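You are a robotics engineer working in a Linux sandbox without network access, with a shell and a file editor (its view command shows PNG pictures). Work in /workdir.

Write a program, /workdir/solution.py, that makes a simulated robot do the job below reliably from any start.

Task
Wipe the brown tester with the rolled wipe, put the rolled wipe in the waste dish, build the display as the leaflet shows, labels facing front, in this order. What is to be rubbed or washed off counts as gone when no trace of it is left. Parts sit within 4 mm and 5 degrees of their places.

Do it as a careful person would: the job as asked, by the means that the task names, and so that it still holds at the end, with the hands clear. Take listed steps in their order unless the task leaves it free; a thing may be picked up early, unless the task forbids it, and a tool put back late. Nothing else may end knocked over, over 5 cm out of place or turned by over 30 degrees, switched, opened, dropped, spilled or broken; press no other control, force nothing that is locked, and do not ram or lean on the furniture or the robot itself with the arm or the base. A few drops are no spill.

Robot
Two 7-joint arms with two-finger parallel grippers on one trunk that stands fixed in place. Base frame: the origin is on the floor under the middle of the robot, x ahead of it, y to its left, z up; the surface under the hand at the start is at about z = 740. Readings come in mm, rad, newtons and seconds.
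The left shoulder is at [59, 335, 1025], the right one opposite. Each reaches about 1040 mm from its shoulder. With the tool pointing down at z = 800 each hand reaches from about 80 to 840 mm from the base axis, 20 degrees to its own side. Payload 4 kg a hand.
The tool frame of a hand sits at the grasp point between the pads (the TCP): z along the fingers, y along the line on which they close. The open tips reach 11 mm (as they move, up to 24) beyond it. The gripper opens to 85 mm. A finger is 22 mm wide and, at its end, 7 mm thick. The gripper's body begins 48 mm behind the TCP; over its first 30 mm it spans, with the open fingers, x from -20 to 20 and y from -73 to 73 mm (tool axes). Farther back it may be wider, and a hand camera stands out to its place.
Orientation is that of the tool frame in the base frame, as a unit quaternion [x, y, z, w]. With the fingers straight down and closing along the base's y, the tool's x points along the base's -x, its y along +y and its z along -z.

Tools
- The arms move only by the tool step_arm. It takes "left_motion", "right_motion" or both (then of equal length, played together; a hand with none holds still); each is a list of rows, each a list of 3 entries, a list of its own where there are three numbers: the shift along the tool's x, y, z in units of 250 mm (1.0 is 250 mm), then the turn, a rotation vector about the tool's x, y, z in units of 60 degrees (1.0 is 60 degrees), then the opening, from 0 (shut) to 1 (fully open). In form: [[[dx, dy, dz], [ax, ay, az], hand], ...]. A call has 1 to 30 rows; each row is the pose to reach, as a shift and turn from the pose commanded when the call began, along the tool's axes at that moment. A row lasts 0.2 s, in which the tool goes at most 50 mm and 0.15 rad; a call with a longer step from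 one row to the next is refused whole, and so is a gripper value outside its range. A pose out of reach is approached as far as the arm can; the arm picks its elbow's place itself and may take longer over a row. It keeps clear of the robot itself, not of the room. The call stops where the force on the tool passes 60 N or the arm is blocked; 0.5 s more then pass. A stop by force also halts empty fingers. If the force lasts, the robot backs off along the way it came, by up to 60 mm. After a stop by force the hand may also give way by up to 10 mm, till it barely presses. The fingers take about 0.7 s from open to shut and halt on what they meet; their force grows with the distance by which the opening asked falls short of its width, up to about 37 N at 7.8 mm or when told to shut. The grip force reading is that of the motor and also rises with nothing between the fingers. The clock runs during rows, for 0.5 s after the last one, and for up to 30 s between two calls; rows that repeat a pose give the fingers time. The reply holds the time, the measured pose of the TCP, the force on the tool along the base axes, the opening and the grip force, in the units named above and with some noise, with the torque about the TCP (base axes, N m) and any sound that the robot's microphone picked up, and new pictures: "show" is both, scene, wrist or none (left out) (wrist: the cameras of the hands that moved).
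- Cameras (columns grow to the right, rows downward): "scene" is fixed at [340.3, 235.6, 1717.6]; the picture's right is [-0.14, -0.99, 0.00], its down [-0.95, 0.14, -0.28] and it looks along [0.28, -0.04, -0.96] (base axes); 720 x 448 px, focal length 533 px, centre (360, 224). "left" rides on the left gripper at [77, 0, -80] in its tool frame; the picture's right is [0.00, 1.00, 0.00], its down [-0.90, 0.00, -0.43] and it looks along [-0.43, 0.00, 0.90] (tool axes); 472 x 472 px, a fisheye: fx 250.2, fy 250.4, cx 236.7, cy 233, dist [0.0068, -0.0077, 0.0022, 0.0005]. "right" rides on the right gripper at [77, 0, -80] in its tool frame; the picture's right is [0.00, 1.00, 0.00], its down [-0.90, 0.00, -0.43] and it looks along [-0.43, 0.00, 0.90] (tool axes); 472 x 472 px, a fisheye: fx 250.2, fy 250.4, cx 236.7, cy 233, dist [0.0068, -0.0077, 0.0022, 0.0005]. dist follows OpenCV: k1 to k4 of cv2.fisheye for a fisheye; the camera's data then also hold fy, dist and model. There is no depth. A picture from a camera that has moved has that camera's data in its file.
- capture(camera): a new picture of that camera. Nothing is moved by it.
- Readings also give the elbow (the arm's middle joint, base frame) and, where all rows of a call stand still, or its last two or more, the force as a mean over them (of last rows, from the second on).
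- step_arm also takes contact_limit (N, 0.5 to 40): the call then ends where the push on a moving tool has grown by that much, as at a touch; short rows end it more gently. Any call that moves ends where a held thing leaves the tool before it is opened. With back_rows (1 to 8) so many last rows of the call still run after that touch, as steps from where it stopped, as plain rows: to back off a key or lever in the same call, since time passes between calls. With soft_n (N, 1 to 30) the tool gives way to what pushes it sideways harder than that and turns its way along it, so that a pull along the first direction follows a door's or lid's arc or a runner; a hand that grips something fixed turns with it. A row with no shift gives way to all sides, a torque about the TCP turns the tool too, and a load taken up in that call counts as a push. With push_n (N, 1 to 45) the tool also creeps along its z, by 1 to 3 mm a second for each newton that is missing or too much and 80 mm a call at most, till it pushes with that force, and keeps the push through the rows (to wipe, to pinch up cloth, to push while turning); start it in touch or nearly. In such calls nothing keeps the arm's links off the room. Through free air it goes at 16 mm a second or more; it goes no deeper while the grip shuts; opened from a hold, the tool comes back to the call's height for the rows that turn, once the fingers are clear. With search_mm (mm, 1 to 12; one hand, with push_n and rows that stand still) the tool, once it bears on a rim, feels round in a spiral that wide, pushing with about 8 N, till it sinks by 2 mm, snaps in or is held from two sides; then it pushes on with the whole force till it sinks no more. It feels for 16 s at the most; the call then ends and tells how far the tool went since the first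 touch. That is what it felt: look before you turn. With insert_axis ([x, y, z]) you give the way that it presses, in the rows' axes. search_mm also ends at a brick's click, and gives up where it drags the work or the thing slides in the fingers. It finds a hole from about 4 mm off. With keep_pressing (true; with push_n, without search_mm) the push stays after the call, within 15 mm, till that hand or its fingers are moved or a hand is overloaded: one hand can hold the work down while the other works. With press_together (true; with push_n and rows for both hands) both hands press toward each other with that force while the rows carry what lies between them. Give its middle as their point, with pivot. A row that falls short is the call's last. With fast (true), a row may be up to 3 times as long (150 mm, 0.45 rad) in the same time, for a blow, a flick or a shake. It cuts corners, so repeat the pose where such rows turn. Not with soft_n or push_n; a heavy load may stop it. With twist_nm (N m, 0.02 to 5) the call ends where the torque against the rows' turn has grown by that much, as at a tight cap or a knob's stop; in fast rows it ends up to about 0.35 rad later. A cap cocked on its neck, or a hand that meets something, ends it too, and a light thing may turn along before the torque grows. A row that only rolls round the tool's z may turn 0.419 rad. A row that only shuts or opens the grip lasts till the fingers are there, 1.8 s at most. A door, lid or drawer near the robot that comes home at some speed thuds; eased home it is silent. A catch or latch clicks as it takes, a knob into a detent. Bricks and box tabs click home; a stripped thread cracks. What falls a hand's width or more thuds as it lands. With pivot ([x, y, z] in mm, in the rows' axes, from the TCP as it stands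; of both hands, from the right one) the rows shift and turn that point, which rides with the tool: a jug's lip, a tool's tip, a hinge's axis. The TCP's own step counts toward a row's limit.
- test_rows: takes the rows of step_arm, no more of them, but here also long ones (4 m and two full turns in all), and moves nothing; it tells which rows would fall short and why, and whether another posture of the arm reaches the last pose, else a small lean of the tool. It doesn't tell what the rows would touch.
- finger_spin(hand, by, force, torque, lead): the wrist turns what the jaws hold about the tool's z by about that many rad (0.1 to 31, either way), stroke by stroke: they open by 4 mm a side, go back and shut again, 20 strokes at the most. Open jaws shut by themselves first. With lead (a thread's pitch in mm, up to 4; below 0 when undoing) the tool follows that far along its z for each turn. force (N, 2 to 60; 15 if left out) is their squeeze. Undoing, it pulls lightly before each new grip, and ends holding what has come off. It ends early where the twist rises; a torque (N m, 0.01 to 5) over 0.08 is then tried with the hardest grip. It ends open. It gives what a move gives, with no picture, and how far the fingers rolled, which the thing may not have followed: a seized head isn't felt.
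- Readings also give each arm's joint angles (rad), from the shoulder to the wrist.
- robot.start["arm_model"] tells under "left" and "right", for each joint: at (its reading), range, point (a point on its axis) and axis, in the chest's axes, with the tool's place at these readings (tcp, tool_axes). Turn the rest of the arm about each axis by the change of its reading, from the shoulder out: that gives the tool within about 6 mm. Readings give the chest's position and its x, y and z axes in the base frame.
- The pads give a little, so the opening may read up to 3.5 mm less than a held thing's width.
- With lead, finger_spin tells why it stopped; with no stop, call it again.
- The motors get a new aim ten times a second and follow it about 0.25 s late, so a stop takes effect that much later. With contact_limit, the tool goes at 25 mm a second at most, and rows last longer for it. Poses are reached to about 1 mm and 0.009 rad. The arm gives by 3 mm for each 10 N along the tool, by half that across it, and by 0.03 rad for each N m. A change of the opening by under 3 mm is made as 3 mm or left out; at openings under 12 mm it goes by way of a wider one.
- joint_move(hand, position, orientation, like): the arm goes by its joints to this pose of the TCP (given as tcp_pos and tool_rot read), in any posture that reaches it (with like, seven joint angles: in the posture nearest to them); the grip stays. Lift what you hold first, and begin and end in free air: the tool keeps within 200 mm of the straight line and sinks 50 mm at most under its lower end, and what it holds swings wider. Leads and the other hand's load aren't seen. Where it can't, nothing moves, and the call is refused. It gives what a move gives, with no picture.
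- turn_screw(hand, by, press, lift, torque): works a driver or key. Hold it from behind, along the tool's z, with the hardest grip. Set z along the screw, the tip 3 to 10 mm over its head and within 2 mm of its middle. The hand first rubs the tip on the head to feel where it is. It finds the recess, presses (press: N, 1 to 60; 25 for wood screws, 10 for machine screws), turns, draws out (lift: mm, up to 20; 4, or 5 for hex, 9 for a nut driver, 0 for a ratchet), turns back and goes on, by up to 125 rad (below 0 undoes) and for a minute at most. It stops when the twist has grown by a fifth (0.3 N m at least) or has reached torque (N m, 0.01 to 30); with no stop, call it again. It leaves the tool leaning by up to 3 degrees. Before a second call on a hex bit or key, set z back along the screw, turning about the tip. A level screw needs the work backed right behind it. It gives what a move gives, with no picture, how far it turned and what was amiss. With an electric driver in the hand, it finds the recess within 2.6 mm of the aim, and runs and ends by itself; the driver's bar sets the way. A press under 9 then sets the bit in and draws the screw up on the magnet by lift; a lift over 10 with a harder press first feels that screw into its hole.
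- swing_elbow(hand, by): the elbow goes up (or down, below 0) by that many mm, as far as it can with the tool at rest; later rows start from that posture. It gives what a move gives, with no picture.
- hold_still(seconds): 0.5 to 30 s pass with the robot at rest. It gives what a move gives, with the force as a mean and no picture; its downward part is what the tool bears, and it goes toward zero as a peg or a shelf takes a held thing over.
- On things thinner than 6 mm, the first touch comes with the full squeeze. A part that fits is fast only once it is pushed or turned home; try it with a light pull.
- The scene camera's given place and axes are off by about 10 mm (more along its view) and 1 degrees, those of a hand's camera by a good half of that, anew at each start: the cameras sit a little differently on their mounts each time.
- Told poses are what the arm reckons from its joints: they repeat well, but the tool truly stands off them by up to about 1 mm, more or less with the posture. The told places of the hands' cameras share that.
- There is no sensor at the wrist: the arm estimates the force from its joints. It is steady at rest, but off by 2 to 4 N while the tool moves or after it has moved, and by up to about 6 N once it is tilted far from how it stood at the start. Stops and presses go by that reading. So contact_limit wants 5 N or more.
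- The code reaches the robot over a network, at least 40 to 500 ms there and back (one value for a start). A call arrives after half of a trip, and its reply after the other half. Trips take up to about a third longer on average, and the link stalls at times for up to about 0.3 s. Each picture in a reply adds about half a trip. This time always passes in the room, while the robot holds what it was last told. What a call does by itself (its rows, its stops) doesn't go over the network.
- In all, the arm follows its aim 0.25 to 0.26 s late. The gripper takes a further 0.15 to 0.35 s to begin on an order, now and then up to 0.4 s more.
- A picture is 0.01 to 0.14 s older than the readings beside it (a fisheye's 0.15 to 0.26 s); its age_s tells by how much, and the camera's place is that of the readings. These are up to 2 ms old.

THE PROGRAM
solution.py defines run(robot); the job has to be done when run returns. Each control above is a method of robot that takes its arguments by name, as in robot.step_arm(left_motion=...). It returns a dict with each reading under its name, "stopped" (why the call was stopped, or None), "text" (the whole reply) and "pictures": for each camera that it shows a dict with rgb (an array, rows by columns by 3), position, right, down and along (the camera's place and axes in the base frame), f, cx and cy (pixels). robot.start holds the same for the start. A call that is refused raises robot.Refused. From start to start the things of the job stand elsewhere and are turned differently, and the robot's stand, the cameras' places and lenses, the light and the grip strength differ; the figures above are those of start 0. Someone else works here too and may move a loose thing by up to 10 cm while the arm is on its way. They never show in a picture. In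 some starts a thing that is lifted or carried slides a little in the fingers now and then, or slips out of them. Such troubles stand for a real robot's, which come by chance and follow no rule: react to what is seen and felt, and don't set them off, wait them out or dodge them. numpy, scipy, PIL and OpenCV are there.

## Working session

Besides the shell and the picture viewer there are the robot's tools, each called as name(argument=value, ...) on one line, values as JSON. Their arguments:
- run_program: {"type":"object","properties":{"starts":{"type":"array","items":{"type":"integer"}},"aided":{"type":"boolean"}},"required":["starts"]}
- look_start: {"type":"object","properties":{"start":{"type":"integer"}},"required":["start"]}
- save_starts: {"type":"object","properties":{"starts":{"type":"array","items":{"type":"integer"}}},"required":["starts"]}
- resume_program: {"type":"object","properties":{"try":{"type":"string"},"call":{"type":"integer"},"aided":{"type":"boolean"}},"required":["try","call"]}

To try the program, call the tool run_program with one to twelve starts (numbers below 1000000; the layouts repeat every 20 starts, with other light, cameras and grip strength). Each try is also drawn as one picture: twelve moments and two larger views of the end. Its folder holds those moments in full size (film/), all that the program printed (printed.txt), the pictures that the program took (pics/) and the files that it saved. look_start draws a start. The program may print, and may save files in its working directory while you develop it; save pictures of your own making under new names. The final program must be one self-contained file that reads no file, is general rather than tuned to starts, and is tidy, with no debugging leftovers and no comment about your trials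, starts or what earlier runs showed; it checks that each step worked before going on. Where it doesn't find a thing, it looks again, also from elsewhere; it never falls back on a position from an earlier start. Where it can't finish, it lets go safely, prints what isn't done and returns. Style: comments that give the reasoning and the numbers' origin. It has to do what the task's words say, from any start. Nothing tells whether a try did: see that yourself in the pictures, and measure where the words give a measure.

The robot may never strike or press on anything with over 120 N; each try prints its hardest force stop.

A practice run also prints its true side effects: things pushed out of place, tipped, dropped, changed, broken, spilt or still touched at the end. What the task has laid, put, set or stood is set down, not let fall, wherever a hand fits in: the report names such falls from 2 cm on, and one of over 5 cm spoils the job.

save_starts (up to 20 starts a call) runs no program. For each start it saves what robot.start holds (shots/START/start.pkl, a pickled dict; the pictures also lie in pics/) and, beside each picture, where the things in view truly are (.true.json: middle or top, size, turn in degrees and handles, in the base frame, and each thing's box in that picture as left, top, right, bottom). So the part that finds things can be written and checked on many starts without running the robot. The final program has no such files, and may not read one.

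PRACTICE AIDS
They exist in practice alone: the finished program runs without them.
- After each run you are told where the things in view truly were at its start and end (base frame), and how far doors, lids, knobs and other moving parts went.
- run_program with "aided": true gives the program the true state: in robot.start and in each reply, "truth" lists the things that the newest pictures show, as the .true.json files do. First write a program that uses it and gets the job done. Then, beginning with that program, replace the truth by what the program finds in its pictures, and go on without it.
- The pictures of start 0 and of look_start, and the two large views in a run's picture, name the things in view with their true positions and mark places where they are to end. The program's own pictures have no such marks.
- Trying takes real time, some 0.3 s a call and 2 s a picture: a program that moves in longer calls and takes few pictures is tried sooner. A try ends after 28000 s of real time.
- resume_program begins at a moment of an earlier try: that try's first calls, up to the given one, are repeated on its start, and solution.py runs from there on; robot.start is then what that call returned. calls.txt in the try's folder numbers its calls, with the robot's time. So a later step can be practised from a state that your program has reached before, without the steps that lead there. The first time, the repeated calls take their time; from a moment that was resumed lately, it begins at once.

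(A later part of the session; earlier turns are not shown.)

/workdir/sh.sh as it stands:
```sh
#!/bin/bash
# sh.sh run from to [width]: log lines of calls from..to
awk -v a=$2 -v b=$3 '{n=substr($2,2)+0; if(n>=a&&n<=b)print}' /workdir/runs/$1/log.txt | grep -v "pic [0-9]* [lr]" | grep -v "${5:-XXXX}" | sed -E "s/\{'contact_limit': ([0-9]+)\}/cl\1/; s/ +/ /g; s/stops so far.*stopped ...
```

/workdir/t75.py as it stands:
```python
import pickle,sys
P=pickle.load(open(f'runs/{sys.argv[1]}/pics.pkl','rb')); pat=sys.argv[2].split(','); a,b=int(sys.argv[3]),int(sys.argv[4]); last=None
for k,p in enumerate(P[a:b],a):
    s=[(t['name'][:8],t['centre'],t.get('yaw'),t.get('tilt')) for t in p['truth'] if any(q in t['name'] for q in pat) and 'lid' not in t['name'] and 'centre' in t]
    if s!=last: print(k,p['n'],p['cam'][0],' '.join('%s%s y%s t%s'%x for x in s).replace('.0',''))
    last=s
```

```bash
cd /workdir && ./sh.sh 038_start36 184 270 190 "FIT anchored" | grep -v "FIT two_views\|<listcomp>\|FIT relocate\|settle/move" | head -90; python3 t75.py 038_start36 cheek,header 44 70
```

```text
#185 FIT carry/refit SHORT [43, 44] sup 0.58 n 269 (610.5 -86.8 748.8 y-90.9 t0.1) d [1.1 -0. -0.5 -0. 0. -1.2]
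#185 PUT_ASIDE done
#185 PLAN first cheek left tilt 0 width 6 -> (624.8 12.4 749.3 y0.0 t0.0)
#186 park/travel R22 [449.7 -519.7 1009.7] o73.2 F[0.2 0.3 1.6] q[0.1 0.4 0.8 1.6 -0.3 1.3 -0.7] 
#187 pick/park joint_move R0 [450. -519.9 1010.2] o73.2 F[-1.2 -0.3 1.3] q[-1.1 0.5 -1. 1.5 0.5 1.3 -1.5] 
#188 grasp/travel L29 [683.3 411.8 912.5] o14.8 F[0.1 1.4 2.2] q[-0.5 1.1 -1.1 0.9 1. 1.6 1.3] 
#189 FIT sighted/refit CHEEK [45] sup 0.70 n 166 (684.0 440.3 748.3 y-92.0 t0.1) d [-0. -0. 0. -0.1 -0. -0.1]
#190 grasp/move cl12 L4 [683. 412.1 852. ] o14.8 F[-0.1 2.1 -0.7] q[-0.5 1.2 -1.1 1. 1. 1.4 1.2] 
#191 FIT sighted/refit CHEEK [46] sup 0.57 n 114 (683.7 440.3 748.3 y-91.9 t0.2) d [-0. -0.3 0. 0.1 -0. 0.1]
#193 grasp/set_opening L1 [683.1 412. 852.3] o6.0 F[-0.2 2.1 -0.6] q[-0.5 1.2 -1.1 1. 1. 1.4 1.2] 
#194 pick/move L5 [682.2 411.7 897.6] o6.0 F[-0.2 1.5 -2. ] q[-0.5 1.1 -1.1 0.9 1. 1.5 1.3] 
#195 place/travel L26 [653.4 12.1 915. ] o6.8 F[-5.5 5.5 26.3] q[0.3 1.1 -0.8 0.6 0.7 1.6 -0.7] 
#195 EXC in install NoWay the left arm has no free way to [653. 12. 893.]
#196 recover/unwind L9 [657. 16. 1108.2] o6.0 F[0.5 1.6 -2.7] q[0.3 0.9 -0.9 0.4 0.7 1.7 -0.6] 
#197 recover/unwind joint_move L0 [519.9 300.6 1130.3] o6.0 F[-0.7 0.9 -0.7] q[-0.4 0.5 -0.9 1.1 0.4 1.7 -1.3] 
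#197 UNWIND done
#197 RECOVER done
#198 place/travel L27 [653. 12.3 893.6] o6.0 F[-0.7 1.5 -0.7] q[0.3 1.1 -0.9 0.6 0.8 1.6 -0.8] 
#199 look/travel R22 [635.9 -90.6 1009.3] o73.2 F[-0.6 -2.5 1.5] q[-0.5 1.1 -1.2 1.2 -0. 1. -1.8] 
#201 GAUGE first cheek pic 47 sup 0.73 slide [1.1 -0.4 -24.5 -0.1 0.4 -0. ]
#203 place/move cl8 L5 [653.8 12.6 878.2] o6.0 F[-0.9 1.6 0.6] q[0.3 1.1 -0.9 0.7 0.8 1.5 -0.8] TOUCH5
#204 release/set_opening L1 [653.9 12.6 878.2] o16.0 F[-0.6 1.4 0.2] q[0.3 1.1 -0.9 0.7 0.8 1.5 -0.8] 
#205 release/lift L5 [653.3 12.3 938.5] o16.0 F[0.4 1.3 -1.7] q[0.3 1.1 -0.9 0.5 0.7 1.6 -0.7] 
#206 look/travel R11 [611.3 -90.2 937.5] o73.2 F[0.3 0.5 2.1] q[-0.4 0.8 -0.8 1.6 -0. 0.6 -2.2] 
#208 FIT carry/refit CHEEK [49, 50] sup 0.80 n 310 (624.3 11.9 749.9 y-0.3 t0.2) d [-0.3 0.1 0.2 0.1 -0.1 -0.1]
#208 IS_SEATED INSPECT first cheek True off [-0.5 -0.5 0.6 -0.2 -0. -0.3]
#208 INSTALL first cheek done
#208 PLAN second cheek left tilt 0 width 6 -> (624.8 228.4 749.3 y0.0 t0.0)
#209 park/travel R22 [449.7 -519.8 1010.4] o73.2 F[1.4 -0.5 0.8] q[-1. 0.5 -0.9 1.6 0.4 1.3 -1.4] 
#210 grasp/travel L16 [631.4 323.9 912.3] o16.0 F[0.6 0.6 -0.6] q[-0.5 1. -1.2 1.2 1. 1.5 1. ] 
#211 FIT sighted/refit CHEEK [51] sup 0.45 n 166 (632.8 351.9 748.2 y-92.3 t0.4) d [0. 0. -0. -0.5 0. -0.3]
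#212 grasp/move cl12 L5 [632.5 324. 896.6] o16.0 F[0.3 2.4 0.5] q[-0.5 1.1 -1.2 1.2 1. 1.4 1. ] TOUCH2
#213 grasp/move L3 [630.5 323.7 912.7] o16.0 F[-0.3 1.3 -1.3] q[-0.5 1. -1.2 1.2 0.9 1.5 1. ] 
#213 EXC in install Moved the second cheek is not where it was
#214 look/travel L12 [583.7 525.8 930.9] o85.2 F[-1.2 -0.2 -0.4] q[-1.2 1.3 -1.6 1.3 0.8 1.3 1.5] 
#216 look/travel L12 [571.1 415.3 997.6] o85.2 F[1.4 0. -0.8] q[-1. 0.9 -1.6 1.6 1. 1.3 1.4] 
#218 look/travel L9 [615.7 289.6 995.3] o85.2 F[1.6 0.7 -1.5] q[-0.2 0.9 -1.2 1.3 1.2 1.7 1.2] 
#219 FIT recover/find_again CHEEK [52, 53, 54] sup 0.65 n 513 (632.7 350.9 748.2 y-91.6 t0.3) d [1. 0. -0. 0.8 -0. 0.6]
#219 FIND_AGAIN second cheek(632.7 350.9 748.2 y-91.6 t0.3)
#219 RECOVER done
#219 PLAN second cheek left tilt 12 width 6 -> (624.8 228.4 749.3 y0.0 t0.0)
#220 grasp/travel L27 [627.1 316.9 929.6] o15.2 F[-0.4 1.4 -0.5] q[-0.4 0.8 -0.8 1.2 0.5 1.3 -1.1] 
#221 grasp/travel L9 [630.5 325.3 912.5] o15.2 F[-0.7 1.8 -0.6] q[-0.4 0.9 -0.7 1.2 0.3 1.2 -1.7] 
#222 FIT sighted/refit CHEEK [55] sup 0.73 n 104 (633.3 350.9 748.2 y-91.4 t0.6) d [0. 0.6 -0. 0.3 0. 0.2]
#223 grasp/move cl12 L5 [630.4 325.1 852.3] o15.2 F[-1. 1.3 -0.2] q[-0.4 0.9 -0.7 1.3 0.4 1.1 -1.7] 
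#224 FIT sighted/refit CHEEK [56] sup 0.76 n 96 (633.0 350.8 748.2 y-91.8 t0.3) d [0. -0.3 0. -0.3 -0. -0.4]
#228 grasp/set_opening L1 [632. 324.8 852.3] o6.0 F[-1.2 1. -0.1] q[-0.4 0.9 -0.7 1.3 0.4 1.1 -1.7] 
#229 pick/move L5 [631.5 325.3 897.5] o6.0 F[-2. 1.4 -1.9] q[-0.4 0.9 -0.7 1.2 0.3 1.2 -1.7] 
#230 place/travel L23 [607.5 269.1 912.5] o6.0 F[-0.1 2.2 -2.1] q[-0.2 1. -1.1 1.2 1. 1.6 0.6] 
#231 place/travel L16 [649.8 228.4 892.6] o6.0 F[0.4 -0.2 0.7] q[-0.4 1.1 -1.4 1.4 1.3 1.4 2.2] 
#232 look/travel R30 [634.6 125.2 1008.3] o73.2 F[-0.8 -1.1 0.3] q[-0. 1.1 -1. 1.1 -0. 0.8 -1.9] 
#234 GAUGE second cheek pic 57 sup 0.67 slide [-4.9 -0.3 -4.2 -0.2 4.4 0. ]
#238 place/move cl8 L5 [653.7 227.8 869.7] o6.0 F[-0.9 0.6 0.5] q[-0.4 1.2 -1.4 1.3 1.3 1.4 2.2] TOUCH3
#239 place/move L3 [653.7 228.3 882.5] o6.0 F[0.5 0.9 -2.4] q[-0.4 1.2 -1.4 1.3 1.2 1.5 2.2] 
#240 place/travel L4 [654.6 227.9 898.7] o6.0 F[0.2 -1. -1.8] q[-0.3 1.1 -1.4 1.3 1.2 1.5 2.3] 
#241 look/travel R12 [567.9 102.8 978.2] o73.2 F[-1.5 0.1 0.9] q[-0.2 1.1 -1.2 1.4 0.3 0.6 -1.1] 
#243 GAUGE second cheek pic 59 sup 0.62 slide [-4.7 -0.4 -4.9 -0.2 4.2 0. ]
#245 place/move cl8 L4 [654.5 228.2 857.9] o6.0 F[-1.2 -0.1 0.5] q[-0.4 1.2 -1.4 1.3 1.3 1.4 2.2] TOUCH4
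#246 release/set_opening L1 [654.5 228.2 857.9] o16.0 F[-0.8 -0.1 -0.2] q[-0.4 1.2 -1.4 1.3 1.3 1.4 2.2] 
#247 release/lift L4 [654.6 227.7 917.8] o16.0 F[-1. 0.6 -1.8] q[-0.3 1.1 -1.4 1.2 1.2 1.5 2.3] 
#248 look/travel R5 [568.1 103.6 936.2] o73.2 F[-1.9 0.2 1. ] q[-0.2 1.2 -1.2 1.5 0.3 0.5 -1.1] 
#250 FIT carry/refit CHEEK [61, 62] sup 0.70 n 265 (625.5 228.8 749.3 y-0.2 t0.0) d [0. -0. 0.9 -0.1 0. 0.1]
#250 IS_SEATED INSPECT second cheek True off [0.8 0.4 -0. -0. -0. -0.2]
#250 INSTALL second cheek done
#250 PLAN header left tilt 0 width 4 -> (676.8 120.4 838.5 y-90.0 t0.0)
#251 park/travel R29 [450.8 -520.1 1010.8] o73.2 F[0.3 -0.9 1.3] q[-1. 0.5 -0.9 1.5 0.4 1.3 -1.4] 
#252 grasp/travel L17 [717.8 394.3 905.4] o12.8 F[0.2 1.1 -1.4] q[-0.5 1.1 -1.2 0.9 1.1 1.5 1.2] 
#253 FIT sighted/refit HEADER [63] sup 0.40 n 114 (732.9 393.7 748.3 y-92.4 t5.0) d [-0. 0.2 0. -0.4 0. -0.5]
#254 grasp/move cl12 L5 [723.9 393.8 845.9] o12.8 F[0.8 -0.6 0.2] q[-0.5 1.2 -1.2 0.9 1.1 1.4 1.2] 
#255 FIT sighted/refit HEADER [64] sup 0.42 n 64 (732.9 393.7 748.3 y-92.0 t5.0) d [0. 0. 0. -0.1 -0. 0.5]
#257 grasp/set_opening L1 [723.9 394.2 846.3] o4.0 F[0. 0.6 -0.7] q[-0.5 1.2 -1.2 0.9 1.1 1.4 1.2] 
#258 pick/move L5 [720.6 393.6 891.1] o4.0 F[-0.9 1.3 -1.9] q[-0.5 1.2 -1.2 0.9 1.1 1.5 1.2] 
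#258 TRUTH header card [727.0, 394.0, 805.0] -92.0 -> [724.0, 393.0, 850.0] -92.0 tilt 5
#259 DROPPED header carry/place/travel/play [array([712.5, 344.4, 977. ]), array([451. , -519.9, 1010.8])]
#259 EXC in install Dropped the header is not where it was
#260 recover/lift L3 [712.3 344.2 1017.3] o0.0 F[1.3 0.5 -1.4] q[-0.3 1. -1.2 0.6 1. 1.7 1.3] 
#260 TRUTH header card [724.0, 393.0, 850.0] -92.0 -> [659.0, 456.0, 763.0] -95.0 tilt 99
#261 recover/set_opening L1 [712.3 344.4 1016.8] o30.0 F[1.3 0.5 -1.4] q[-0.3 1. -1.2 0.6 1. 1.7 1.3] 
#262 look/travel L11 [672.5 519.4 930.6] o84.8 F[-0.4 1.4 0.7] q[-1. 1.3 -1.5 0.9 0.8 1.4 1.6] 
#264 look/travel L12 [658.5 409.9 996.9] o84.8 F[-0.4 0.5 0.1] q[-0.8 0.9 -1.4 1.3 1.1 1.3 1.6] 
#266 look/travel L9 [700.6 283.6 994.3] o84.8 F[1.7 0.9 -2. ] q[-0.1 1. -1.1 0.9 1.2 1.7 1.5] 
#267 FIT recover/find_again HEADER [65, 66, 67] sup 0.02 n 357 (718.2 343.5 748.0 y-89.7 t1.1) d [1.3 -1.3 -0. 1.1 -0. 1.7]
#267 RELOCATE header 115 True (715.9 451.7 771.1 y-94.6 t98.4)
#267 FIND_AGAIN header(715.9 451.7 771.1 y-94.6 t98.4)
#267 RECOVER done
#267 EXC in plan NoGrip the header can't be gripped
#267 EXC in install NoGrip the header can't be gripped
#268 drag/travel L24 [659.1 455.9 856.8] o0.0 F[0.3 0.8 -1.6] q[-0.6 1.1 -1. 1.1 0.8 1.3 -0.5] 
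#269 drag/move cl7 L11 [659.6 455.6 790.4] o0.0 F[-0.2 0.2 1.7] q[-0.6 1.1 -0.9 1.1 0.9 1.2 -0.5] TOUCH10
#270 drag/move L7 [689.3 456. 790.4] o0.0 F[-2.4 1. 4.3] q[-0.5 1.2 -0.9 1. 0.9 1.3 -0.4] 
44 185 r side che[684, 440, 810] y-92 t0 side che[633, 352, 810] y-92 t0 header c[728, 394, 805] y-92 t3
47 200 r side che[624, 12, 827] y0 t1 side che[637, 351, 810] y-92 t4 header c[728, 394, 805] y-92 t3
49 207 r side che[625, 12, 812] y0 t0 side che[637, 351, 810] y-92 t4 header c[728, 394, 805] y-92 t3
52 215 l side che[625, 12, 812] y0 t0 side che[633, 351, 811] y-92 t0 header c[728, 394, 805] y-92 t3
57 233 r side che[625, 12, 812] y0 t0 side che[625, 228, 844] y0 t5 header c[728, 394, 805] y-92 t3
59 242 r side che[625, 17, 811] y0 t5 side che[626, 228, 852] y0 t0 header c[728, 394, 805] y-92 t3
61 249 r side che[625, 17, 811] y0 t5 side che[626, 228, 812] y0 t0 header c[728, 394, 805] y-92 t3
65 263 l side che[625, 17, 811] y0 t5 side che[626, 228, 812] y0 t0 header c[659, 456, 763] y-95 t99
68 273 l side che[625, 17, 811] y0 t5 side che[626, 228, 812] y0 t0 header c[687, 456, 764] y-94 t90
```

```bash
cd /workdir && ./sh.sh 038_start52 186 520 170 "FIT anchored" | grep -v "FIT two_views\|<listcomp>\|FIT relocate\|settle/move\|look/travel\|sweep/travel\|FIT sighted\|TRUTH" | sed -E 's/ q\[[^]]*\]//' | head -120; python3 t75.py 038_start52 cheek,header 44 130 | cut -c1-150 | head -50
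```

```text
#186 FIT carry/refit SHORT [43, 44] sup 0.62 n 273 (593.8 -162.8 748.1 y-91.0 t0.1) d [-0.2 -0.4 -0.2 -0. 0. -0.9]
#186 PUT_ASIDE done
#186 PLAN first cheek left tilt 0 width 6 -> (624.7 -37.4 749.3 y0.0 t0.0)
#187 park/travel R19 [450.1 -519.8 1010. ] o73.6 F[1.1 -0.2 0.4] 
#188 pick/park joint_move R0 [450.1 -519.6 1010.3] o73.6 F[-2.5 -0.5 -1.9] 
#189 grasp/travel L30 [694.5 393.3 953.3] o14.8 F[1.2 -0.9 -0.1] 
#190 grasp/travel L3 [694.2 393.2 912. ] o14.8 F[0.2 0.4 -1.3] 
#192 grasp/move cl12 L4 [694.8 393.2 852.3] o14.8 F[0.1 -1.6 1.2] 
#196 grasp/set_opening L1 [694.5 393. 852.1] o5.9 F[2.4 -0.5 -0.7] 
#197 pick/move L5 [693.8 392.8 897.1] o5.9 F[1. 0.1 0.4] 
#198 DROPPED first cheek carry/place/travel/play [array([631.8, 392. , 963.8]), array([450.1, -519.8, 1010. ])]
#198 EXC in install Dropped the first cheek is not where it was
#199 recover/lift L3 [631.1 392.1 1004.2] o0.0 F[1.4 -1.4 0.3] 
#200 recover/set_opening L1 [631.2 392.3 1004.3] o30.1 F[1.4 -1.5 0.4] 
#206 FIT recover/find_again CHEEK [47, 48, 49] sup 0.15 n 495 (619.3 419.2 748.0 y-67.8 t1.0) d [-1.5 -4. 0. -1. -0. 4.4]
#206 RELOCATE first cheek 115 False (623.5 419.0 748.0 y-72.2 t0.0)
#219 RELOCATE first cheek 200 False (623.5 419.0 748.0 y-72.2 t0.0)
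#220 park/travel L27 [450.1 520.4 1009.6] o85.1 F[1.9 -1.8 -0.8] 
#221 sweep/park joint_move L0 [449.8 520.5 1010.1] o85.1 F[1.9 -0.6 -1. ] 
#233 RELOCATE first cheek 330 True (715.2 296.0 814.7 y2.4 t92.0)
#233 FIND_AGAIN first cheek(715.2 296.0 814.7 y2.4 t92.0)
#233 RECOVER done
#233 EXC in plan NoGrip the first cheek can't be gripped
#233 EXC in install NoGrip the first cheek can't be gripped
#234 park/travel R25 [449.4 -465.5 1008.6] o73.6 F[0.1 0. -0.7] 
#235 park/travel R7 [449.5 -520.1 1010. ] o73.6 F[0.2 1.4 -1.5] 
#236 drag/travel L16 [688.4 317. 946.6] o0.0 F[1. -0.3 -0.4] 
#237 drag/move cl7 L11 [688.6 318.3 871.9] o0.0 F[0.4 -0.8 0.1] 
#238 drag/lift L5 [688.3 317.3 933. ] o0.0 F[1.1 -0.1 -0.4] 
#238 DRAG done
#244 FIT recover/find_again CHEEK [62, 63, 64] sup 0.39 n 598 (716.1 298.5 813.7 y5.6 t90.2) d [1.4 -0.5 2.5 0.6 -1.7 1.8]
#244 RELOCATE first cheek 115 False (715.2 296.0 814.7 y2.4 t92.0)
#256 RELOCATE first cheek 200 False (715.2 296.0 814.7 y2.4 t92.0)
#257 park/travel L27 [449.9 520.1 1010.2] o84.8 F[1. -1.1 -0.5] 
#269 RELOCATE first cheek 330 True (710.0 273.2 749.6 y97.3 t25.0)
#269 FIND_AGAIN first cheek(710.0 273.2 749.6 y97.3 t25.0)
#269 RECOVER done
#269 PLAN first cheek left tilt 30 width 6 -> hand-over [-30. 0. 50.4]
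#270 park/travel R25 [449.6 -465.5 1008.5] o73.6 F[0. -0.3 -1.9] 
#271 park/travel R7 [449.9 -519.9 1009.9] o73.6 F[-0.8 -0.2 -1.6] 
#272 grasp/travel L30 [675. 209.1 962.2] o20.3 F[1. 0.5 0.9] 
#273 grasp/travel L6 [674.3 209.1 843. ] o20.3 F[0.7 0.6 -0.3] 
#275 grasp/move cl12 L5 [692.9 241.9 794.9] o20.3 F[2. 1.1 -0.9] 
#280 grasp/set_opening L1 [693.1 241.1 794.2] o5.9 F[2. 0.6 -1.3] 
#281 pick/move L5 [692.6 240.7 839. ] o5.9 F[2.4 1.1 -1.3] 
#282 hand_over/travel L30 [575.7 93.5 893.8] o5.9 F[2.1 0. -0.8] 
#283 hand_over/travel L3 [571.7 89.2 893.1] o5.9 F[1.2 -0.4 0. ] 
#287 GAUGE first cheek pic 79 sup 0.58 slide [-0.2 -0.4 0.3 0.1 0.6 -0. ]
#288 grasp/travel R25 [584.1 -3.5 1062.2] o15.7 F[-3.3 0.1 -0.7] 
#289 grasp/travel R15 [561.4 21.8 1000.8] o15.7 F[-1.1 -0.3 -0.5] 
#291 grasp/move cl12 R4 [584. 33.6 946.9] o15.7 F[-1.9 -0.3 0.3] 
#296 grasp/set_opening R1 [584.6 33.3 948.2] o5.9 F[-1.2 0.2 -1.7] 
#297 release/set_opening L1 [571.5 88.9 893.8] o20.0 F[2.4 0.4 -0.2] 
#298 release/lift L4 [533. 102.5 937.9] o20.0 F[1.6 -0.6 -0.6] 
#299 park/travel L26 [490.6 315.8 974.8] o20.0 F[2.1 -1.2 -1.3] 
#300 park/travel L26 [449. 520.5 1009.3] o20.0 F[1.4 -1.3 -0.7] 
#301 hand_over/park joint_move L0 [449.5 520.3 1010.1] o20.0 F[1.7 -0.9 -1.6] 
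#301 HAND_OVER first cheek to right at [28. 0. 104.]
#302 place/travel R15 [652.8 -37. 893.6] o5.9 F[-0.4 1. 0. ] 
#305 GAUGE first cheek pic 83 sup 0.46 slide [-0.2 -0.3 0.7 -0.4 0.7 0. ]
#307 place/move cl8 R5 [652.8 -36.2 866.4] o5.9 F[0.3 -0.2 1. ] TOUCH3
#308 place/move R3 [652.8 -37.3 876.4] o5.9 F[0.4 -0.2 -1.1] 
#309 place/travel R4 [651.8 -37.4 892.4] o5.9 F[-0.2 -1.3 -0.5] 
#310 travel/move L2 [596.8 72.3 971. ] o20.0 F[1.3 -1. -1. ] 
#312 GAUGE first cheek pic 85 sup 0.48 slide [-0.8 -0.9 -0.2 -0.1 1.5 -0. ]
#316 place/move cl8 R4 [651.5 -36.1 866.2] o5.9 F[-0.8 -0.7 0.4] TOUCH2
#317 place/move R3 [651.7 -35.9 877.5] o5.9 F[0.9 -1.6 -1.9] 
#318 place/travel R4 [652.3 -36.9 893. ] o5.9 F[-0.5 -0.7 -1. ] 
#319 travel/move L2 [596.2 73.2 970.2] o20.0 F[1.6 -2.2 0.4] 
#321 GAUGE first cheek pic 87 sup 0.48 slide [-1. -1.3 -1.1 0.1 2.1 -0. ]
#325 place/move cl8 R5 [652. -35. 866.1] o5.9 F[-0.4 -0.8 1.3] TOUCH3
#326 place/move R3 [652.3 -34.8 878.4] o5.9 F[-1.1 -0.5 -1.9] 
#327 place/travel R4 [651.9 -36.2 894.4] o5.9 F[1.4 0.2 0.1] 
#330 GAUGE first cheek pic 89 sup 0.46 slide [-1.1 -1.2 -0.8 -0. 2.5 -0. ]
#334 place/move cl8 R5 [651.8 -36.7 853.9] o5.9 F[0.2 -1. 0.7] TOUCH5
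#335 release/set_opening R1 [651.8 -36.7 853.9] o16.0 F[-0.2 -1.2 0.1] 
#336 release/lift R5 [651.8 -36.3 914.5] o16.0 F[0.2 -0.8 -2.5] 
#339 FIT carry/refit CHEEK [91, 92] sup 0.39 n 330 (624.0 -37.7 749.2 y0.3 t0.7) d [-0.9 0.8 0.1 0.8 0.6 0.5]
#339 IS_SEATED INSPECT first cheek True off [-0.6 -0.3 -0.1 0.4 0.5 0.3]
#339 INSTALL first cheek done
#339 PLAN second cheek left tilt 0 width 6 -> (624.5 178.6 749.3 y0.0 t0.0)
#340 park/travel R25 [449. -520.5 1008.5] o16.0 F[-0.3 -0.5 -0.9] 
#341 grasp/travel L26 [656.1 299.6 911.5] o16.0 F[1.6 -1. -1.1] 
#343 grasp/move cl12 L5 [656.2 298.8 896.9] o16.0 F[0.6 0.9 0.3] TOUCH2
#344 grasp/move L3 [656.4 298.9 911.3] o16.0 F[0.8 -0.7 0.4] 
#344 EXC in install Moved the second cheek is not where it was
#350 FIT recover/find_again CHEEK [94, 95, 96] sup 0.67 n 513 (654.1 326.4 748.0 y-83.4 t4.5) d [0.3 0. 0.1 3.6 -0. 0.2]
#350 FIND_AGAIN second cheek(654.1 326.4 748.0 y-83.4 t4.5)
#350 RECOVER done
#350 PLAN second cheek left tilt 12 width 6 -> (624.5 178.6 749.3 y0.0 t0.0)
#351 grasp/travel L26 [640.7 291.9 932.5] o16.0 F[2.5 -1.6 0.6] 
#352 grasp/travel L11 [643.9 300.6 910.7] o16.0 F[0.4 -0.9 0.3] 
#354 grasp/move cl12 L5 [649.5 300. 850.7] o16.0 F[2.2 -0.2 0.1] 
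#358 grasp/set_opening L1 [649.3 300.2 851.4] o5.9 F[2.9 -0.5 -0.7] 
#359 pick/move L5 [646.1 300.6 896.1] o5.9 F[1.6 -1.4 -0.6] 
#360 place/travel L23 [599.7 239.3 913. ] o5.9 F[2.5 0. -0.1] 
#361 place/travel L18 [650.7 179. 892.9] o5.9 F[1.8 -0.1 -2. ] 
#364 GAUGE second cheek pic 99 sup 0.68 slide [-1.8 -0.9 -2.3 -0.3 2.6 0.1]
#367 place/move cl8 L4 [650.7 177.4 855.5] o5.9 F[1.8 0.9 1.9] TOUCH4
#368 release/set_opening L1 [650.6 177.4 855.5] o16.0 F[2. 0.4 1.2] 
#369 release/lift L4 [650.5 176.8 915.9] o16.0 F[1.5 -0.2 -0.8] 
#372 FIT carry/refit CHEEK [101, 102] sup 0.70 n 271 (623.8 178.9 749.4 y0.4 t0.1) d [-0. 0.3 0.2 -0.1 -0. 0.3]
#372 IS_SEATED INSPECT second cheek True off [-0.7 0.3 0.1 0.1 0. 0.4]
#372 INSTALL second cheek done
#372 PLAN header left tilt 12 width 4 -> (676.6 70.6 838.5 y-90.0 t0.0)
#373 park/travel R27 [449.3 -520.4 1009.9] o16.0 F[-0.2 -0.2 0.8] 
#374 grasp/travel L19 [736.4 384. 905.2] o12.8 F[1.8 -0.8 -1. ] 
#376 grasp/move cl12 L5 [738.5 383.7 844.9] o12.8 F[2.3 -1.4 1.2] 
#379 grasp/set_opening L1 [738.6 383.8 845.3] o4.0 F[1.6 -1.7 0.5] 
#380 pick/move L5 [735.2 383.1 890.4] o4.0 F[1.9 -0.9 -0.6] 
#381 place/travel L21 [676.8 73. 982.1] o4.0 F[1.3 -1.5 -0.3] 
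#386 GAUGE header pic 105 sup 0.84 slide [2.1 -0.8 -6. -0.6 -0.5 -0.2]
#390 place/move cl8 L4 [677.5 72.4 960.5] o4.0 F[2.2 -1.6 6.1] 
#394 place/move cl8 L5 [677.7 72.6 960.2] o4.0 F[2.8 -1.2 0.6] TOUCH2
#397 GAUGE header pic 107 sup 0.85 slide [3.7 -0.5 -5.4 -0.8 -5.3 -0.2]
#398 place/move L4 [677. 73.2 980.4] o4.0 F[0.6 -1. -1.9] 
#399 place/travel L4 [676.6 70.5 988.2] o4.0 F[2.6 -0.6 -0.8] 
#402 GAUGE header pic 109 sup 0.87 slide [3.8 -0.5 -5.4 -0.8 -5.2 -0.2]
#406 place/move cl8 L4 [677. 69.9 960.6] o4.0 F[2.2 -1.6 5.7] 
#410 place/move cl8 L5 [677.2 70.4 960.3] o4.0 F[0.3 -1.7 0.8] TOUCH2
44 186 r side che[692, 421, 810] y-84 t0 side che[654, 326, 810] y-84 t0 header c[743, 381, 805] y-84 t3
47 202 l side che[684, 270, 805] y7 t90 side che[649, 326, 810] y-84 t5 header c[742, 382, 805] y-84 t3
79 286 r side che[585, 63, 907] y27 t95 side che[649, 326, 810] y-83 t4 header c[742, 382, 805] y-84 t3
83 304 l side che[625, -38, 850] y-180 t90 side che[649, 326, 810] y-83 t4 header c[742, 382, 805] y-84 t3
85 311 l side che[624, -39, 849] y-107 t90 side che[649, 326, 810] y-83 t4 header c[742, 382, 805] y-84 t3
87 320 l side che[625, -38, 850] y147 t90 side che[649, 326, 810] y-83 t4 header c[742, 382, 805] y-84 t3
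88 321 r side che[625, -38, 850] y146 t90 side che[649, 326, 810] y-83 t4 header c[742, 382, 805] y-84 t3
89 329 l side che[625, -38, 851] y8 t91 side che[649, 326, 810] y-83 t4 header c[742, 382, 805] y-84 t3
91 338 l side che[624, -38, 811] y104 t90 side che[649, 326, 810] y-83 t4 header c[742, 382, 805] y-84 t3
99 363 r side che[624, -38, 811] y104 t90 side che[626, 179, 848] y0 t3 header c[742, 382, 805] y-84 t3
101 371 r side che[624, -38, 811] y180 t90 side che[624, 178, 812] y0 t0 header c[742, 382, 805] y-84 t3
105 385 r side che[624, -38, 811] y180 t90 side che[624, 178, 812] y0 t0 header c[677, 70, 935] y-90 t1
107 396 r side che[624, -41, 811] y90 t90 side che[624, 178, 812] y0 t0 header c[677, 69, 914] y-90 t5
109 401 r side che[624, -38, 811] y90 t90 side che[624, 178, 812] y0 t0 header c[676, 70, 942] y-90 t1
111 412 r side che[625, -41, 811] y90 t90 side che[624, 178, 812] y0 t0 header c[676, 68, 914] y-90 t5
113 417 r side che[624, -38, 811] y-2 t90 side che[624, 178, 812] y0 t0 header c[676, 71, 941] y-90 t1
115 424 r side che[625, -41, 811] y90 t90 side che[624, 178, 811] y0 t0 header c[677, 67, 914] y-90 t5
117 429 r side che[625, -38, 811] y-90 t90 side che[625, 178, 812] y0 t0 header c[677, 70, 942] y-90 t1
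119 435 r side che[625, -37, 811] y-95 t90 side che[625, 178, 812] y0 t0 header c[676, 71, 923] y-90 t1
120 436 l side che[625, -38, 811] y-93 t90 side che[625, 178, 812] y0 t0 header c[676, 71, 923] y-90 t1
121 440 r side che[625, -38, 811] y-90 t90 side che[625, 178, 812] y0 t0 header c[677, 70, 941] y-90 t1
123 451 r side che[625, -40, 811] y90 t90 side che[624, 178, 812] y0 t0 header c[676, 70, 914] y-90 t5
125 456 r side che[625, -38, 811] y-4 t90 side che[624, 178, 812] y0 t0 header c[678, 69, 941] y-90 t2
127 466 r side che[625, -41, 811] y90 t90 side che[624, 178, 812] y0 t0 header c[676, 67, 914] y-90 t5
129 471 r side che[625, -38, 811] y-90 t90 side che[625, 178, 812] y0 t0 header c[679, 68, 942] y-91 t3
```

```bash
cd /workdir && cat src/c_vision.py | sed -n '1,325p'
```

```text
# ---------------------------------------------------------------------------
# Vision: known shapes are fitted to the edges in the hand cameras' pictures.
# ---------------------------------------------------------------------------

def in_disc(pixels):
    """Which pixels lie in the picture and in the fisheye's lit disc, which has a radius of 255 px."""
    return (np.abs(pixels - 236).max(-1) < 230) & (np.linalg.norm(pixels - 236, axis=-1) < 245)


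class View:
    """One picture of a hand camera. `mounts` holds each camera's correction."""

    def __init__(self, hand, picture, solids, mounts):
        self.hand, self.lens, self.solids, self.mounts = hand, picture, solids, mounts
        self.image = cv2.GaussianBlur(picture["rgb"].astype(np.float32), (0, 0), 0.7)
        axes = np.array([picture[k] for k in ("right", "down", "along")], float).T
        self.told = Pose(picture["position"], Rotation.from_matrix(axes).as_matrix())

    @property
    def camera(self):
        return self.told * self.mounts[self.hand]

    def project(self, points):
        """OpenCV's fisheye model."""
        c, lens = self.camera.local(points), self.lens
        radius = np.hypot(c[..., 0], c[..., 1]) + 1e-9
        angle = np.arctan2(radius, c[..., 2])
        bent = angle * np.polyval([*lens["dist"][::-1], 1], np.minimum(angle, 1.3) ** 2)
        return c[..., :2] * (bent / radius)[..., None] * (lens["f"], lens["fy"]) + (lens["cx"], lens["cy"])

    def colours(self, pixels):
        flat = pixels.reshape(len(pixels), -1, 2).astype(np.float32)
        seen = cv2.remap(self.image, flat, None, cv2.INTER_LINEAR, borderMode=cv2.BORDER_REPLICATE)
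        return seen.reshape(*pixels.shape[:-1], 3)

    def sees(self, points, solids=()):
        """Which points lie in the picture with nothing in between."""
        free = in_disc(self.project(points))
        free[free] = in_sight(self.camera.p, points[free], [*self.solids, *solids])
        return free


def contrast(before, after, shade):
    """Edge strength: the change of colour, relative to the brightness there.

    Where the shape's colour tells which way the change must go (`shade`, from
    outside to inside), edges that go the other way don't count.
    """
    step = before - after
    size = np.linalg.norm(step, axis=-1) / 1.7 if shade is None else np.maximum(step @ shade, 0)
    return size, size / ((before + after).mean(-1) / 2 + 20)


def edge_offsets(view, pixels, normals, shade, window):
    """Distance in px to the likeliest edge along each normal, and its credit (0 to 1)."""
    steps = np.arange(-2 * window - 2, 2 * window + 2.1, 0.5)
    along = normals[:, ::-1] * (1, -1)
    grid = (pixels[:, None, None] + steps[:, None, None] * normals[:, None, None]
            + np.array([-1.5, 0, 1.5])[:, None] * along[:, None, None])
    line = view.colours(grid).mean(2)
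    size, strength = contrast(line[:, :-2], line[:, 2:], shade)
    left, middle, right = size[:, :-2], size[:, 1:-1], size[:, 2:]
    place = steps[2:-2] + 0.25 * (right - left) / np.maximum(2 * middle - left - right, 1e-3)
    # Grain gives strengths of about 0.015, faint real edges about 0.05.
    credit = strength[:, 1:-1] ** 2 / (strength[:, 1:-1] ** 2 + 0.05 ** 2)
    credit *= (middle >= left) & (middle > right)
    best = (credit * np.exp(-0.5 * np.minimum(place / window, 9) ** 2)).argmax(1)
    rows = np.arange(len(best))
    return place[rows, best], credit[rows, best]


def measure(shape, pose, view, solids, window):
    """For each visible outline point: its edge's offset, credit and slope by the pose."""
    points, tangents, outward = shape.outline(pose.local(view.camera.p))
    seen = view.sees(pose.at(points), [*solids, (pose, shape.hiders)])
    if isinstance(shape, Plate) and abs(pose.p[2] - TRAY) < 1.4:
        seen &= points[:, 2] > 1  # its holder on the parts' board hides the lower edge
    if not seen.any():
        return np.zeros(0), np.zeros(0), np.zeros((0, 6))
    points, tangents, outward = points[seen], tangents[seen], outward[seen]
    pixels = view.project(pose.at(points))
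    slopes = (view.project(pose.at(points[:, None] + 0.1 * np.eye(3))) - pixels[:, None]) / 0.1
    normals = unit(np.einsum("ni,nij->nj", tangents, slopes))[:, ::-1] * (1, -1)
    pull = np.einsum("nij,nj->ni", slopes, normals)
    sign = np.where((pull * outward).sum(1) < 0, -1, 1)[:, None]
    offsets, credit = edge_offsets(view, pixels, normals * sign, shape.shade, window)
    return offsets, credit, np.hstack([pull, np.cross(points, pull)]) * sign


class Fit:
    """A shape's pose, refined on the pictures' edges within a given spread.

    `spread` is how far the point `pivot` may shift from the guess (mm), and the shape turn
    (degrees), all in the shape's own axes. `support` is the share of the visible outline
    that lies on an edge, `count` the number of its points.
    """

    def __init__(self, shape, guess, views, spread, solids=(), windows=(4, 3, 2, 1.5, 1, 1), pivot=(0, 0, 0)):
        effect = np.eye(6)
        effect[:3, 3:] = np.cross(np.eye(3), pivot).T
        prior = effect.T @ np.diag(np.r_[spread[:3], np.radians(spread[3:])] ** -2.0) @ effect
        self.pose = guess
        for window in windows:
            found = [measure(shape, self.pose, view, solids, window) for view in views]
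            offsets, credit, slopes = (np.concatenate(part) for part in zip(*found))
            step = np.zeros(6)
            for _ in range(4):
                misses = offsets - slopes @ step
                weights = credit / (1 + (2 * misses / window) ** 2) / window ** 2
                self.information = slopes.T @ (slopes * weights[:, None])
                step = np.linalg.solve(self.information + prior,
                                       slopes.T @ (weights * offsets) - prior @ guess.offset(self.pose))
            self.pose = self.pose.nudged(step)
        self.count = len(offsets)
        self.support = (credit * np.exp(-0.5 * misses ** 2)).sum() / max(self.count, 1)


def search(shape, views, centre, reach, yaws, keep, solids=(), cell=2.0):
    """The `keep` best upright poses within `reach` (x, y) of centre, with their scores.

    The pictures are laid onto the planes of the shape's level edges. There an
    edge looks the same from everywhere, so the evidence of all pictures can be
    added up and the shape's edges slid over it.
    """
    points, outward = shape.level_edges()
    rim = int(np.linalg.norm(points[:, :2], axis=1).max() / cell) + 2
    nx, ny = (int(r / cell) for r in reach)
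    xs, ys = (c + cell * np.arange(-n - rim, n + rim + 1) for c, n in zip(centre, (nx, ny)))
    bins = 24
    evidence = {}
    for height in np.unique(points[:, 2]):
        plane = np.stack(np.broadcast_arrays(xs[:, None], ys, centre[2] + height), -1)
        total, looks = np.zeros((bins, len(xs), len(ys)), np.float32), 1.0
        for view in views:
            seen = view.sees(plane[::4, ::4], solids).repeat(4, 0).repeat(4, 1)[:len(xs), :len(ys)]
            if seen.any():
                laid = cv2.GaussianBlur(view.colours(view.project(plane)), (0, 0), 0.6)
                gx, gy = (np.gradient(laid, axis=k) / (laid.mean(-1, keepdims=True) + 20) for k in (0, 1))
                mix = np.eye(3) / 1.7 if shape.shade is None else -np.array([shape.shade]).T
                gx, gy = (gx @ mix).astype(np.float32), (gy @ mix).astype(np.float32)
                energy = (gx ** 2 + gy ** 2).sum(-1) + 1e-9
                credit = seen * energy / (energy + 0.05 ** 2)
                for k, a in enumerate(np.arange(bins) * 2 * np.pi / bins):
                    part = gx * np.float32(np.cos(a)) + gy * np.float32(np.sin(a))
                    part = part if shape.shade is None else np.maximum(part, 0)
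                    total[k] += credit * (((part ** 2).sum(-1) / energy) ** 4 - 0.15)
                looks = looks + seen
        evidence[height] = total / np.float32(looks)
    scores = np.zeros((len(yaws), 2 * nx + 1, 2 * ny + 1), np.float32)
    for score, yaw in zip(scores, yaws):
        cells = np.round(points @ turn(Z, yaw).T / cell).astype(int) + rim
        facing = np.round((azimuth(outward) + yaw) * bins / 360).astype(int) % bins
        for (i, j, _), k, height in zip(cells, facing, points[:, 2]):
            score += evidence[height][k, i:i + 2 * nx + 1, j:j + 2 * ny + 1]
    best = scores.max(0) / len(points)
    peaks = np.argwhere(best == ndimage.maximum_filter(best, int(20 / cell) | 1))
    peaks = sorted(map(tuple, peaks), key=lambda ij: -best[ij])[:keep]
    return [(standing(xs[i + rim], ys[j + rim], centre[2], yaws[scores[:, i, j].argmax()]), best[i, j])
            for i, j in peaks]


def calibrate(views, guess):
    """How one camera sits on its hand, and where that arm sees the base.

    Each picture of the base tells where the camera was relative to it. With
    the hand turned several ways, only one mount makes all of them agree.
    """
    sightings = []
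    for view in views:
        start = search(BASE, [view], guess.p, (26, 26), guess.yaw + np.arange(-4, 5), 1)[0][0]
        fit = Fit(BASE, start, [view], (10, 10, 10, 2, 2, 2))
        if fit.count > 350 and fit.support > 0.6:
            # The arm's own reckoning is off by some tenths of a mm with each posture.
            noise = np.linalg.inv(fit.information) + np.diag([0.2, 0.2, 0.2, 0.0005, 0.0005, 0.0005]) ** 2
            sightings.append((view.told, view.camera.inverse() * fit.pose, np.linalg.inv(np.linalg.cholesky(noise))))

    def unpack(d):
        return Pose().nudged(d[:6]), guess.nudged(np.r_[d[6:8], 0, 0, 0, d[8]])

    def misses(d):
        mount, base = unpack(d)
        errors = [weight @ base.offset(told * mount * seen) for told, seen, weight in sightings]
        return np.concatenate([*errors, d[:6] / [8, 8, 8, 0.02, 0.02, 0.02], d[6:] / 100])

    solved = least_squares(misses, np.zeros(9), loss="soft_l1", f_scale=2, x_scale="jac")
    return *unpack(solved.x), len(sightings)


def skin_colour(shape, pose, view, heights, angles, solids):
    """The mean colour of a patch of a bottle, and how well the picture shows it (0 to 1)."""
    z, a = np.array(heights, float)[:, None], np.array(angles, float)
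    points = shape.surface(z, a)
    normals = unit(np.cross(shape.surface(z, a + 1) - points, points - shape.surface(z - 1, a)))
    eye = pose.local(view.camera.p) - points
    facing = (unit(eye) * normals).sum(-1) * view.sees(pose.at(points), solids)
    sharpness = np.clip(facing * 250 / np.linalg.norm(eye, axis=-1), 0, 1) * (facing > 0.2)
    weights = sharpness[..., None] + 1e-9
    return (view.colours(view.project(pose.at(points))) * weights).sum((0, 1)) / weights.sum(), sharpness.mean()


def likeness(view, colour):
    """For each pixel, how much it speaks for a colour (0 to 1). Hues that the picture is full of say little."""
    def bins(colours):
        red, green, blue = np.moveaxis(np.log(colours + 4), -1, 0)
        axes = (32 + (red - green) / 0.03, 32 + (blue - green) / 0.03, green / 0.15)
        return tuple(np.clip(axis, 0, 63).astype(int) for axis in axes)

    def density(colours, blur):
        counts = np.zeros((64, 64, 40))
        np.add.at(counts, bins(colours), 1)
        return ndimage.gaussian_filter(counts / counts.sum(), blur)

    hue_blur = 1 + 3 * np.ptp(np.log(colour))  # the stronger a hue, the more it changes with the light
    own = density(colour, (hue_blur, hue_blur, 3))
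    return (own / (own + density(view.image, 1) + 1e-4))[bins(view.image)]


def best_rests(points, rate, centre, reach, count):
    """Poses in which some points rest on the table, or on something low, within `reach` of centre; best first.

    Of `count` random poses the best are kept, and each of those is varied, less and less.
    `rate` scores poses, given as middles and axes; it is told how coarse the search still is.
    """
    chance = np.random.default_rng(0)
    low, high = (centre[0] - reach, centre[1] - reach, TABLE), (centre[0] + reach, centre[1] + reach, TABLE + STEP)
    places, turns = chance.uniform(low, high, (count, 3)), Rotation.from_quat(chance.normal(size=(count, 4)))
    brood = 1
    for level in range(15):
        coarse, axes = 0.85 ** level, turns.as_matrix().transpose(0, 2, 1)
        batches = [slice(k, k + 10000) for k in range(0, len(axes), 10000)]  # to spare the memory
        middles = places - np.concatenate([(axes[batch, :, 2] @ points.T).min(1) for batch in batches])[:, None] * Z
        scores = np.concatenate([rate(middles[batch], axes[batch], coarse) for batch in batches])
        best = scores.reshape(-1, brood).argmax(1) + np.arange(0, len(scores), brood)
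        best = best[np.argsort(-scores[best])][:int(count / 40 * 0.72 ** level) + 1]
        brood = 10 if len(best) > 400 else 30
        noise = chance.normal(size=(len(best) * brood, 6)) * chance.uniform(0, coarse, (len(best) * brood, 1))
        noise[::brood] = 0
        places = np.clip(places[best.repeat(brood)] + 14 * noise[:, :3], low, high)
        turns = turns[best.repeat(brood)] * Rotation.from_rotvec(0.25 * noise[:, 3:])
    return [(Pose(middles[k], axes[k].T), scores[k]) for k in best]


def cells(pixels):
    """The rows and columns of pixels."""
    return np.moveaxis(np.clip(pixels.round().astype(int), 0, 471), -1, 0)[::-1]


def fallen_bottle(shape, colours, label_top, views, centre, reach):
    """Likely poses of a bottle that lies or leans: they cover its body's colour and its cap's (and paper's)."""
    z, angles = np.linspace(4, shape.height - 4, 10)[:, None], np.arange(0, 360, 30)
    on_label = (z > 10) & (z < label_top) & (np.abs(angles % 180 - 90) < 44)
    parts = (on_label | (z > shape.height - 23)).ravel().astype(int)
    points = shape.surface(z, angles).reshape(-1, 3) - shape.height / 2 * Z
    normals = unit(points * (1, 2.5, 0))
    gains = [np.stack([likeness(view, colour) - 0.25 for colour in colours]) for view in views]

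    def rate(middles, axes, _):
        covered = 0
        for view, gain in zip(views, gains):
            pixels = view.project(middles[:, None] + points @ axes)
            facing = np.einsum("nki,ni->nk", normals @ axes, unit(view.camera.p - middles))
            covered += (np.maximum(facing, 0) * in_disc(pixels) * gain[(parts, *cells(pixels))]) @ np.eye(2)[parts]
        return np.sqrt(np.maximum(covered, 0)).sum(1) + 0.01 * covered.sum(1)

    # In three pictures a fallen tester scores 9 or more, and the best of other places about 6.
    rests = best_rests(points, rate, centre, reach, 20000)
    return [pose * Pose(-shape.height / 2 * Z) for pose, score in rests if score > 7]


def unexplained(view, colour, known):
    """What the known things (poses with shapes) don't account for in a picture.

    That is each pixel's likeness to a colour, and its distance to the next edge of each of 12 directions.
    """
    slopes = np.array([cv2.Sobel(np.log(view.image + 20), cv2.CV_32F, *way) for way in ((1, 0), (0, 1))])
    gx, gy = np.take_along_axis(slopes, (slopes ** 2).sum(0).argmax(-1)[None, ..., None], -1)[..., 0]
    edges = cv2.Canny(np.int16(gx * 1000), np.int16(gy * 1000), 150, 300, L2gradient=True)
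    gain = cv2.GaussianBlur(np.minimum(likeness(view, colour), 0.5) * 2 - 0.3, (0, 0), 2)
    for pose, shape in known:
        points, tangents, _ = shape.outline(pose.local(view.camera.p))
        dashes = view.project(pose.at(np.stack([points - 3 * tangents, points + 3 * tangents], 1)))
        seen = view.sees(pose.at(points), [(pose, shape.hiders)])
        cv2.polylines(edges, dashes[seen].round().astype(np.int32), False, 0, 4)
        for low, high in shape.boxes:
            grid = np.stack(np.meshgrid(*np.linspace(low, high, 5).T), -1).reshape(-1, 3)
            cv2.fillConvexPoly(gain, cv2.convexHull(view.project(pose.at(grid)).astype(np.int32)), 0)
    askew = np.abs(wrap(np.degrees(np.arctan2(gx, -gy)) - np.arange(0, 180, 15)[:, None, None], 180)) > 13
    return gain, np.stack([cv2.distanceTransform(np.uint8(off | (edges == 0)), cv2.DIST_L2, 3) for off in askew])


def fallen_plate(shape, colour, known, views, centre, reach):
    """Likely poses of a plate that lies or leans: its outline runs along edges, and its face covers its colour."""
    middle, (rim_points, tangents, _) = shape.face.mean(0), shape.edges[:, ::shape.edges.shape[1] // 30]
    points = np.vstack([rim_points, rim_points + 4 * tangents, shape.face[::len(shape.face) // 14]]) - middle
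    maps, n = [unexplained(view, colour, known) for view in views], len(rim_points)

    def rate(middles, axes, coarse):
        score = 0
        for view, (gain, distances) in zip(views, maps):
            pixels = view.project(middles[:, None] + points @ axes)
            (rows, columns), lit, steps = cells(pixels), in_disc(pixels), pixels[:, n:2 * n] - pixels[:, :n]
            near = np.exp(-0.5 * (distances / (2 + 5 * coarse)) ** 2)
            near -= 0.7 * near.mean(0) + 0.1  # where edges run all ways, a match says little
            matches = near[np.round(azimuth(steps) / 15).astype(int) % 12, rows[:, :n], columns[:, :n]]
            score += (matches * lit[:, :n] * np.minimum(np.linalg.norm(steps, axis=-1) / 3, 1)).mean(1)
            facing = np.abs((axes[:, 1] * unit(view.camera.p - middles)).sum(1))
            score += (gain[rows, columns] * lit)[:, 2 * n:].mean(1) * np.sqrt(facing)
        return score

    return [pose * Pose(-middle) for pose, _ in best_rests(rim_points - middle, rate, centre, reach, 80000)]


def print_evidence(shape, pose, views, solids):
    """Above 0 if the print is on a sign's -y side. Letters stand out by 0.35 in log brightness, grain by 0.12."""
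    height = shape.boxes[0][1, 2]
    points, evidence = pose.at(np.mgrid[-50:51:2, :1, 6:height - 5:2].reshape(3, -1).T), 0
    for view in views:
        seen = view.sees(points, solids)
        if seen.mean() > 0.5:
            brightness = np.log(view.colours(view.project(points[seen])).mean(-1) + 10)
            facing = unit(points.mean(0) - view.camera.p) @ pose.R[:, 1]
            evidence += facing ** 3 * (np.percentile(brightness, 98) - np.median(brightness) - 0.22)
    return evidence
```

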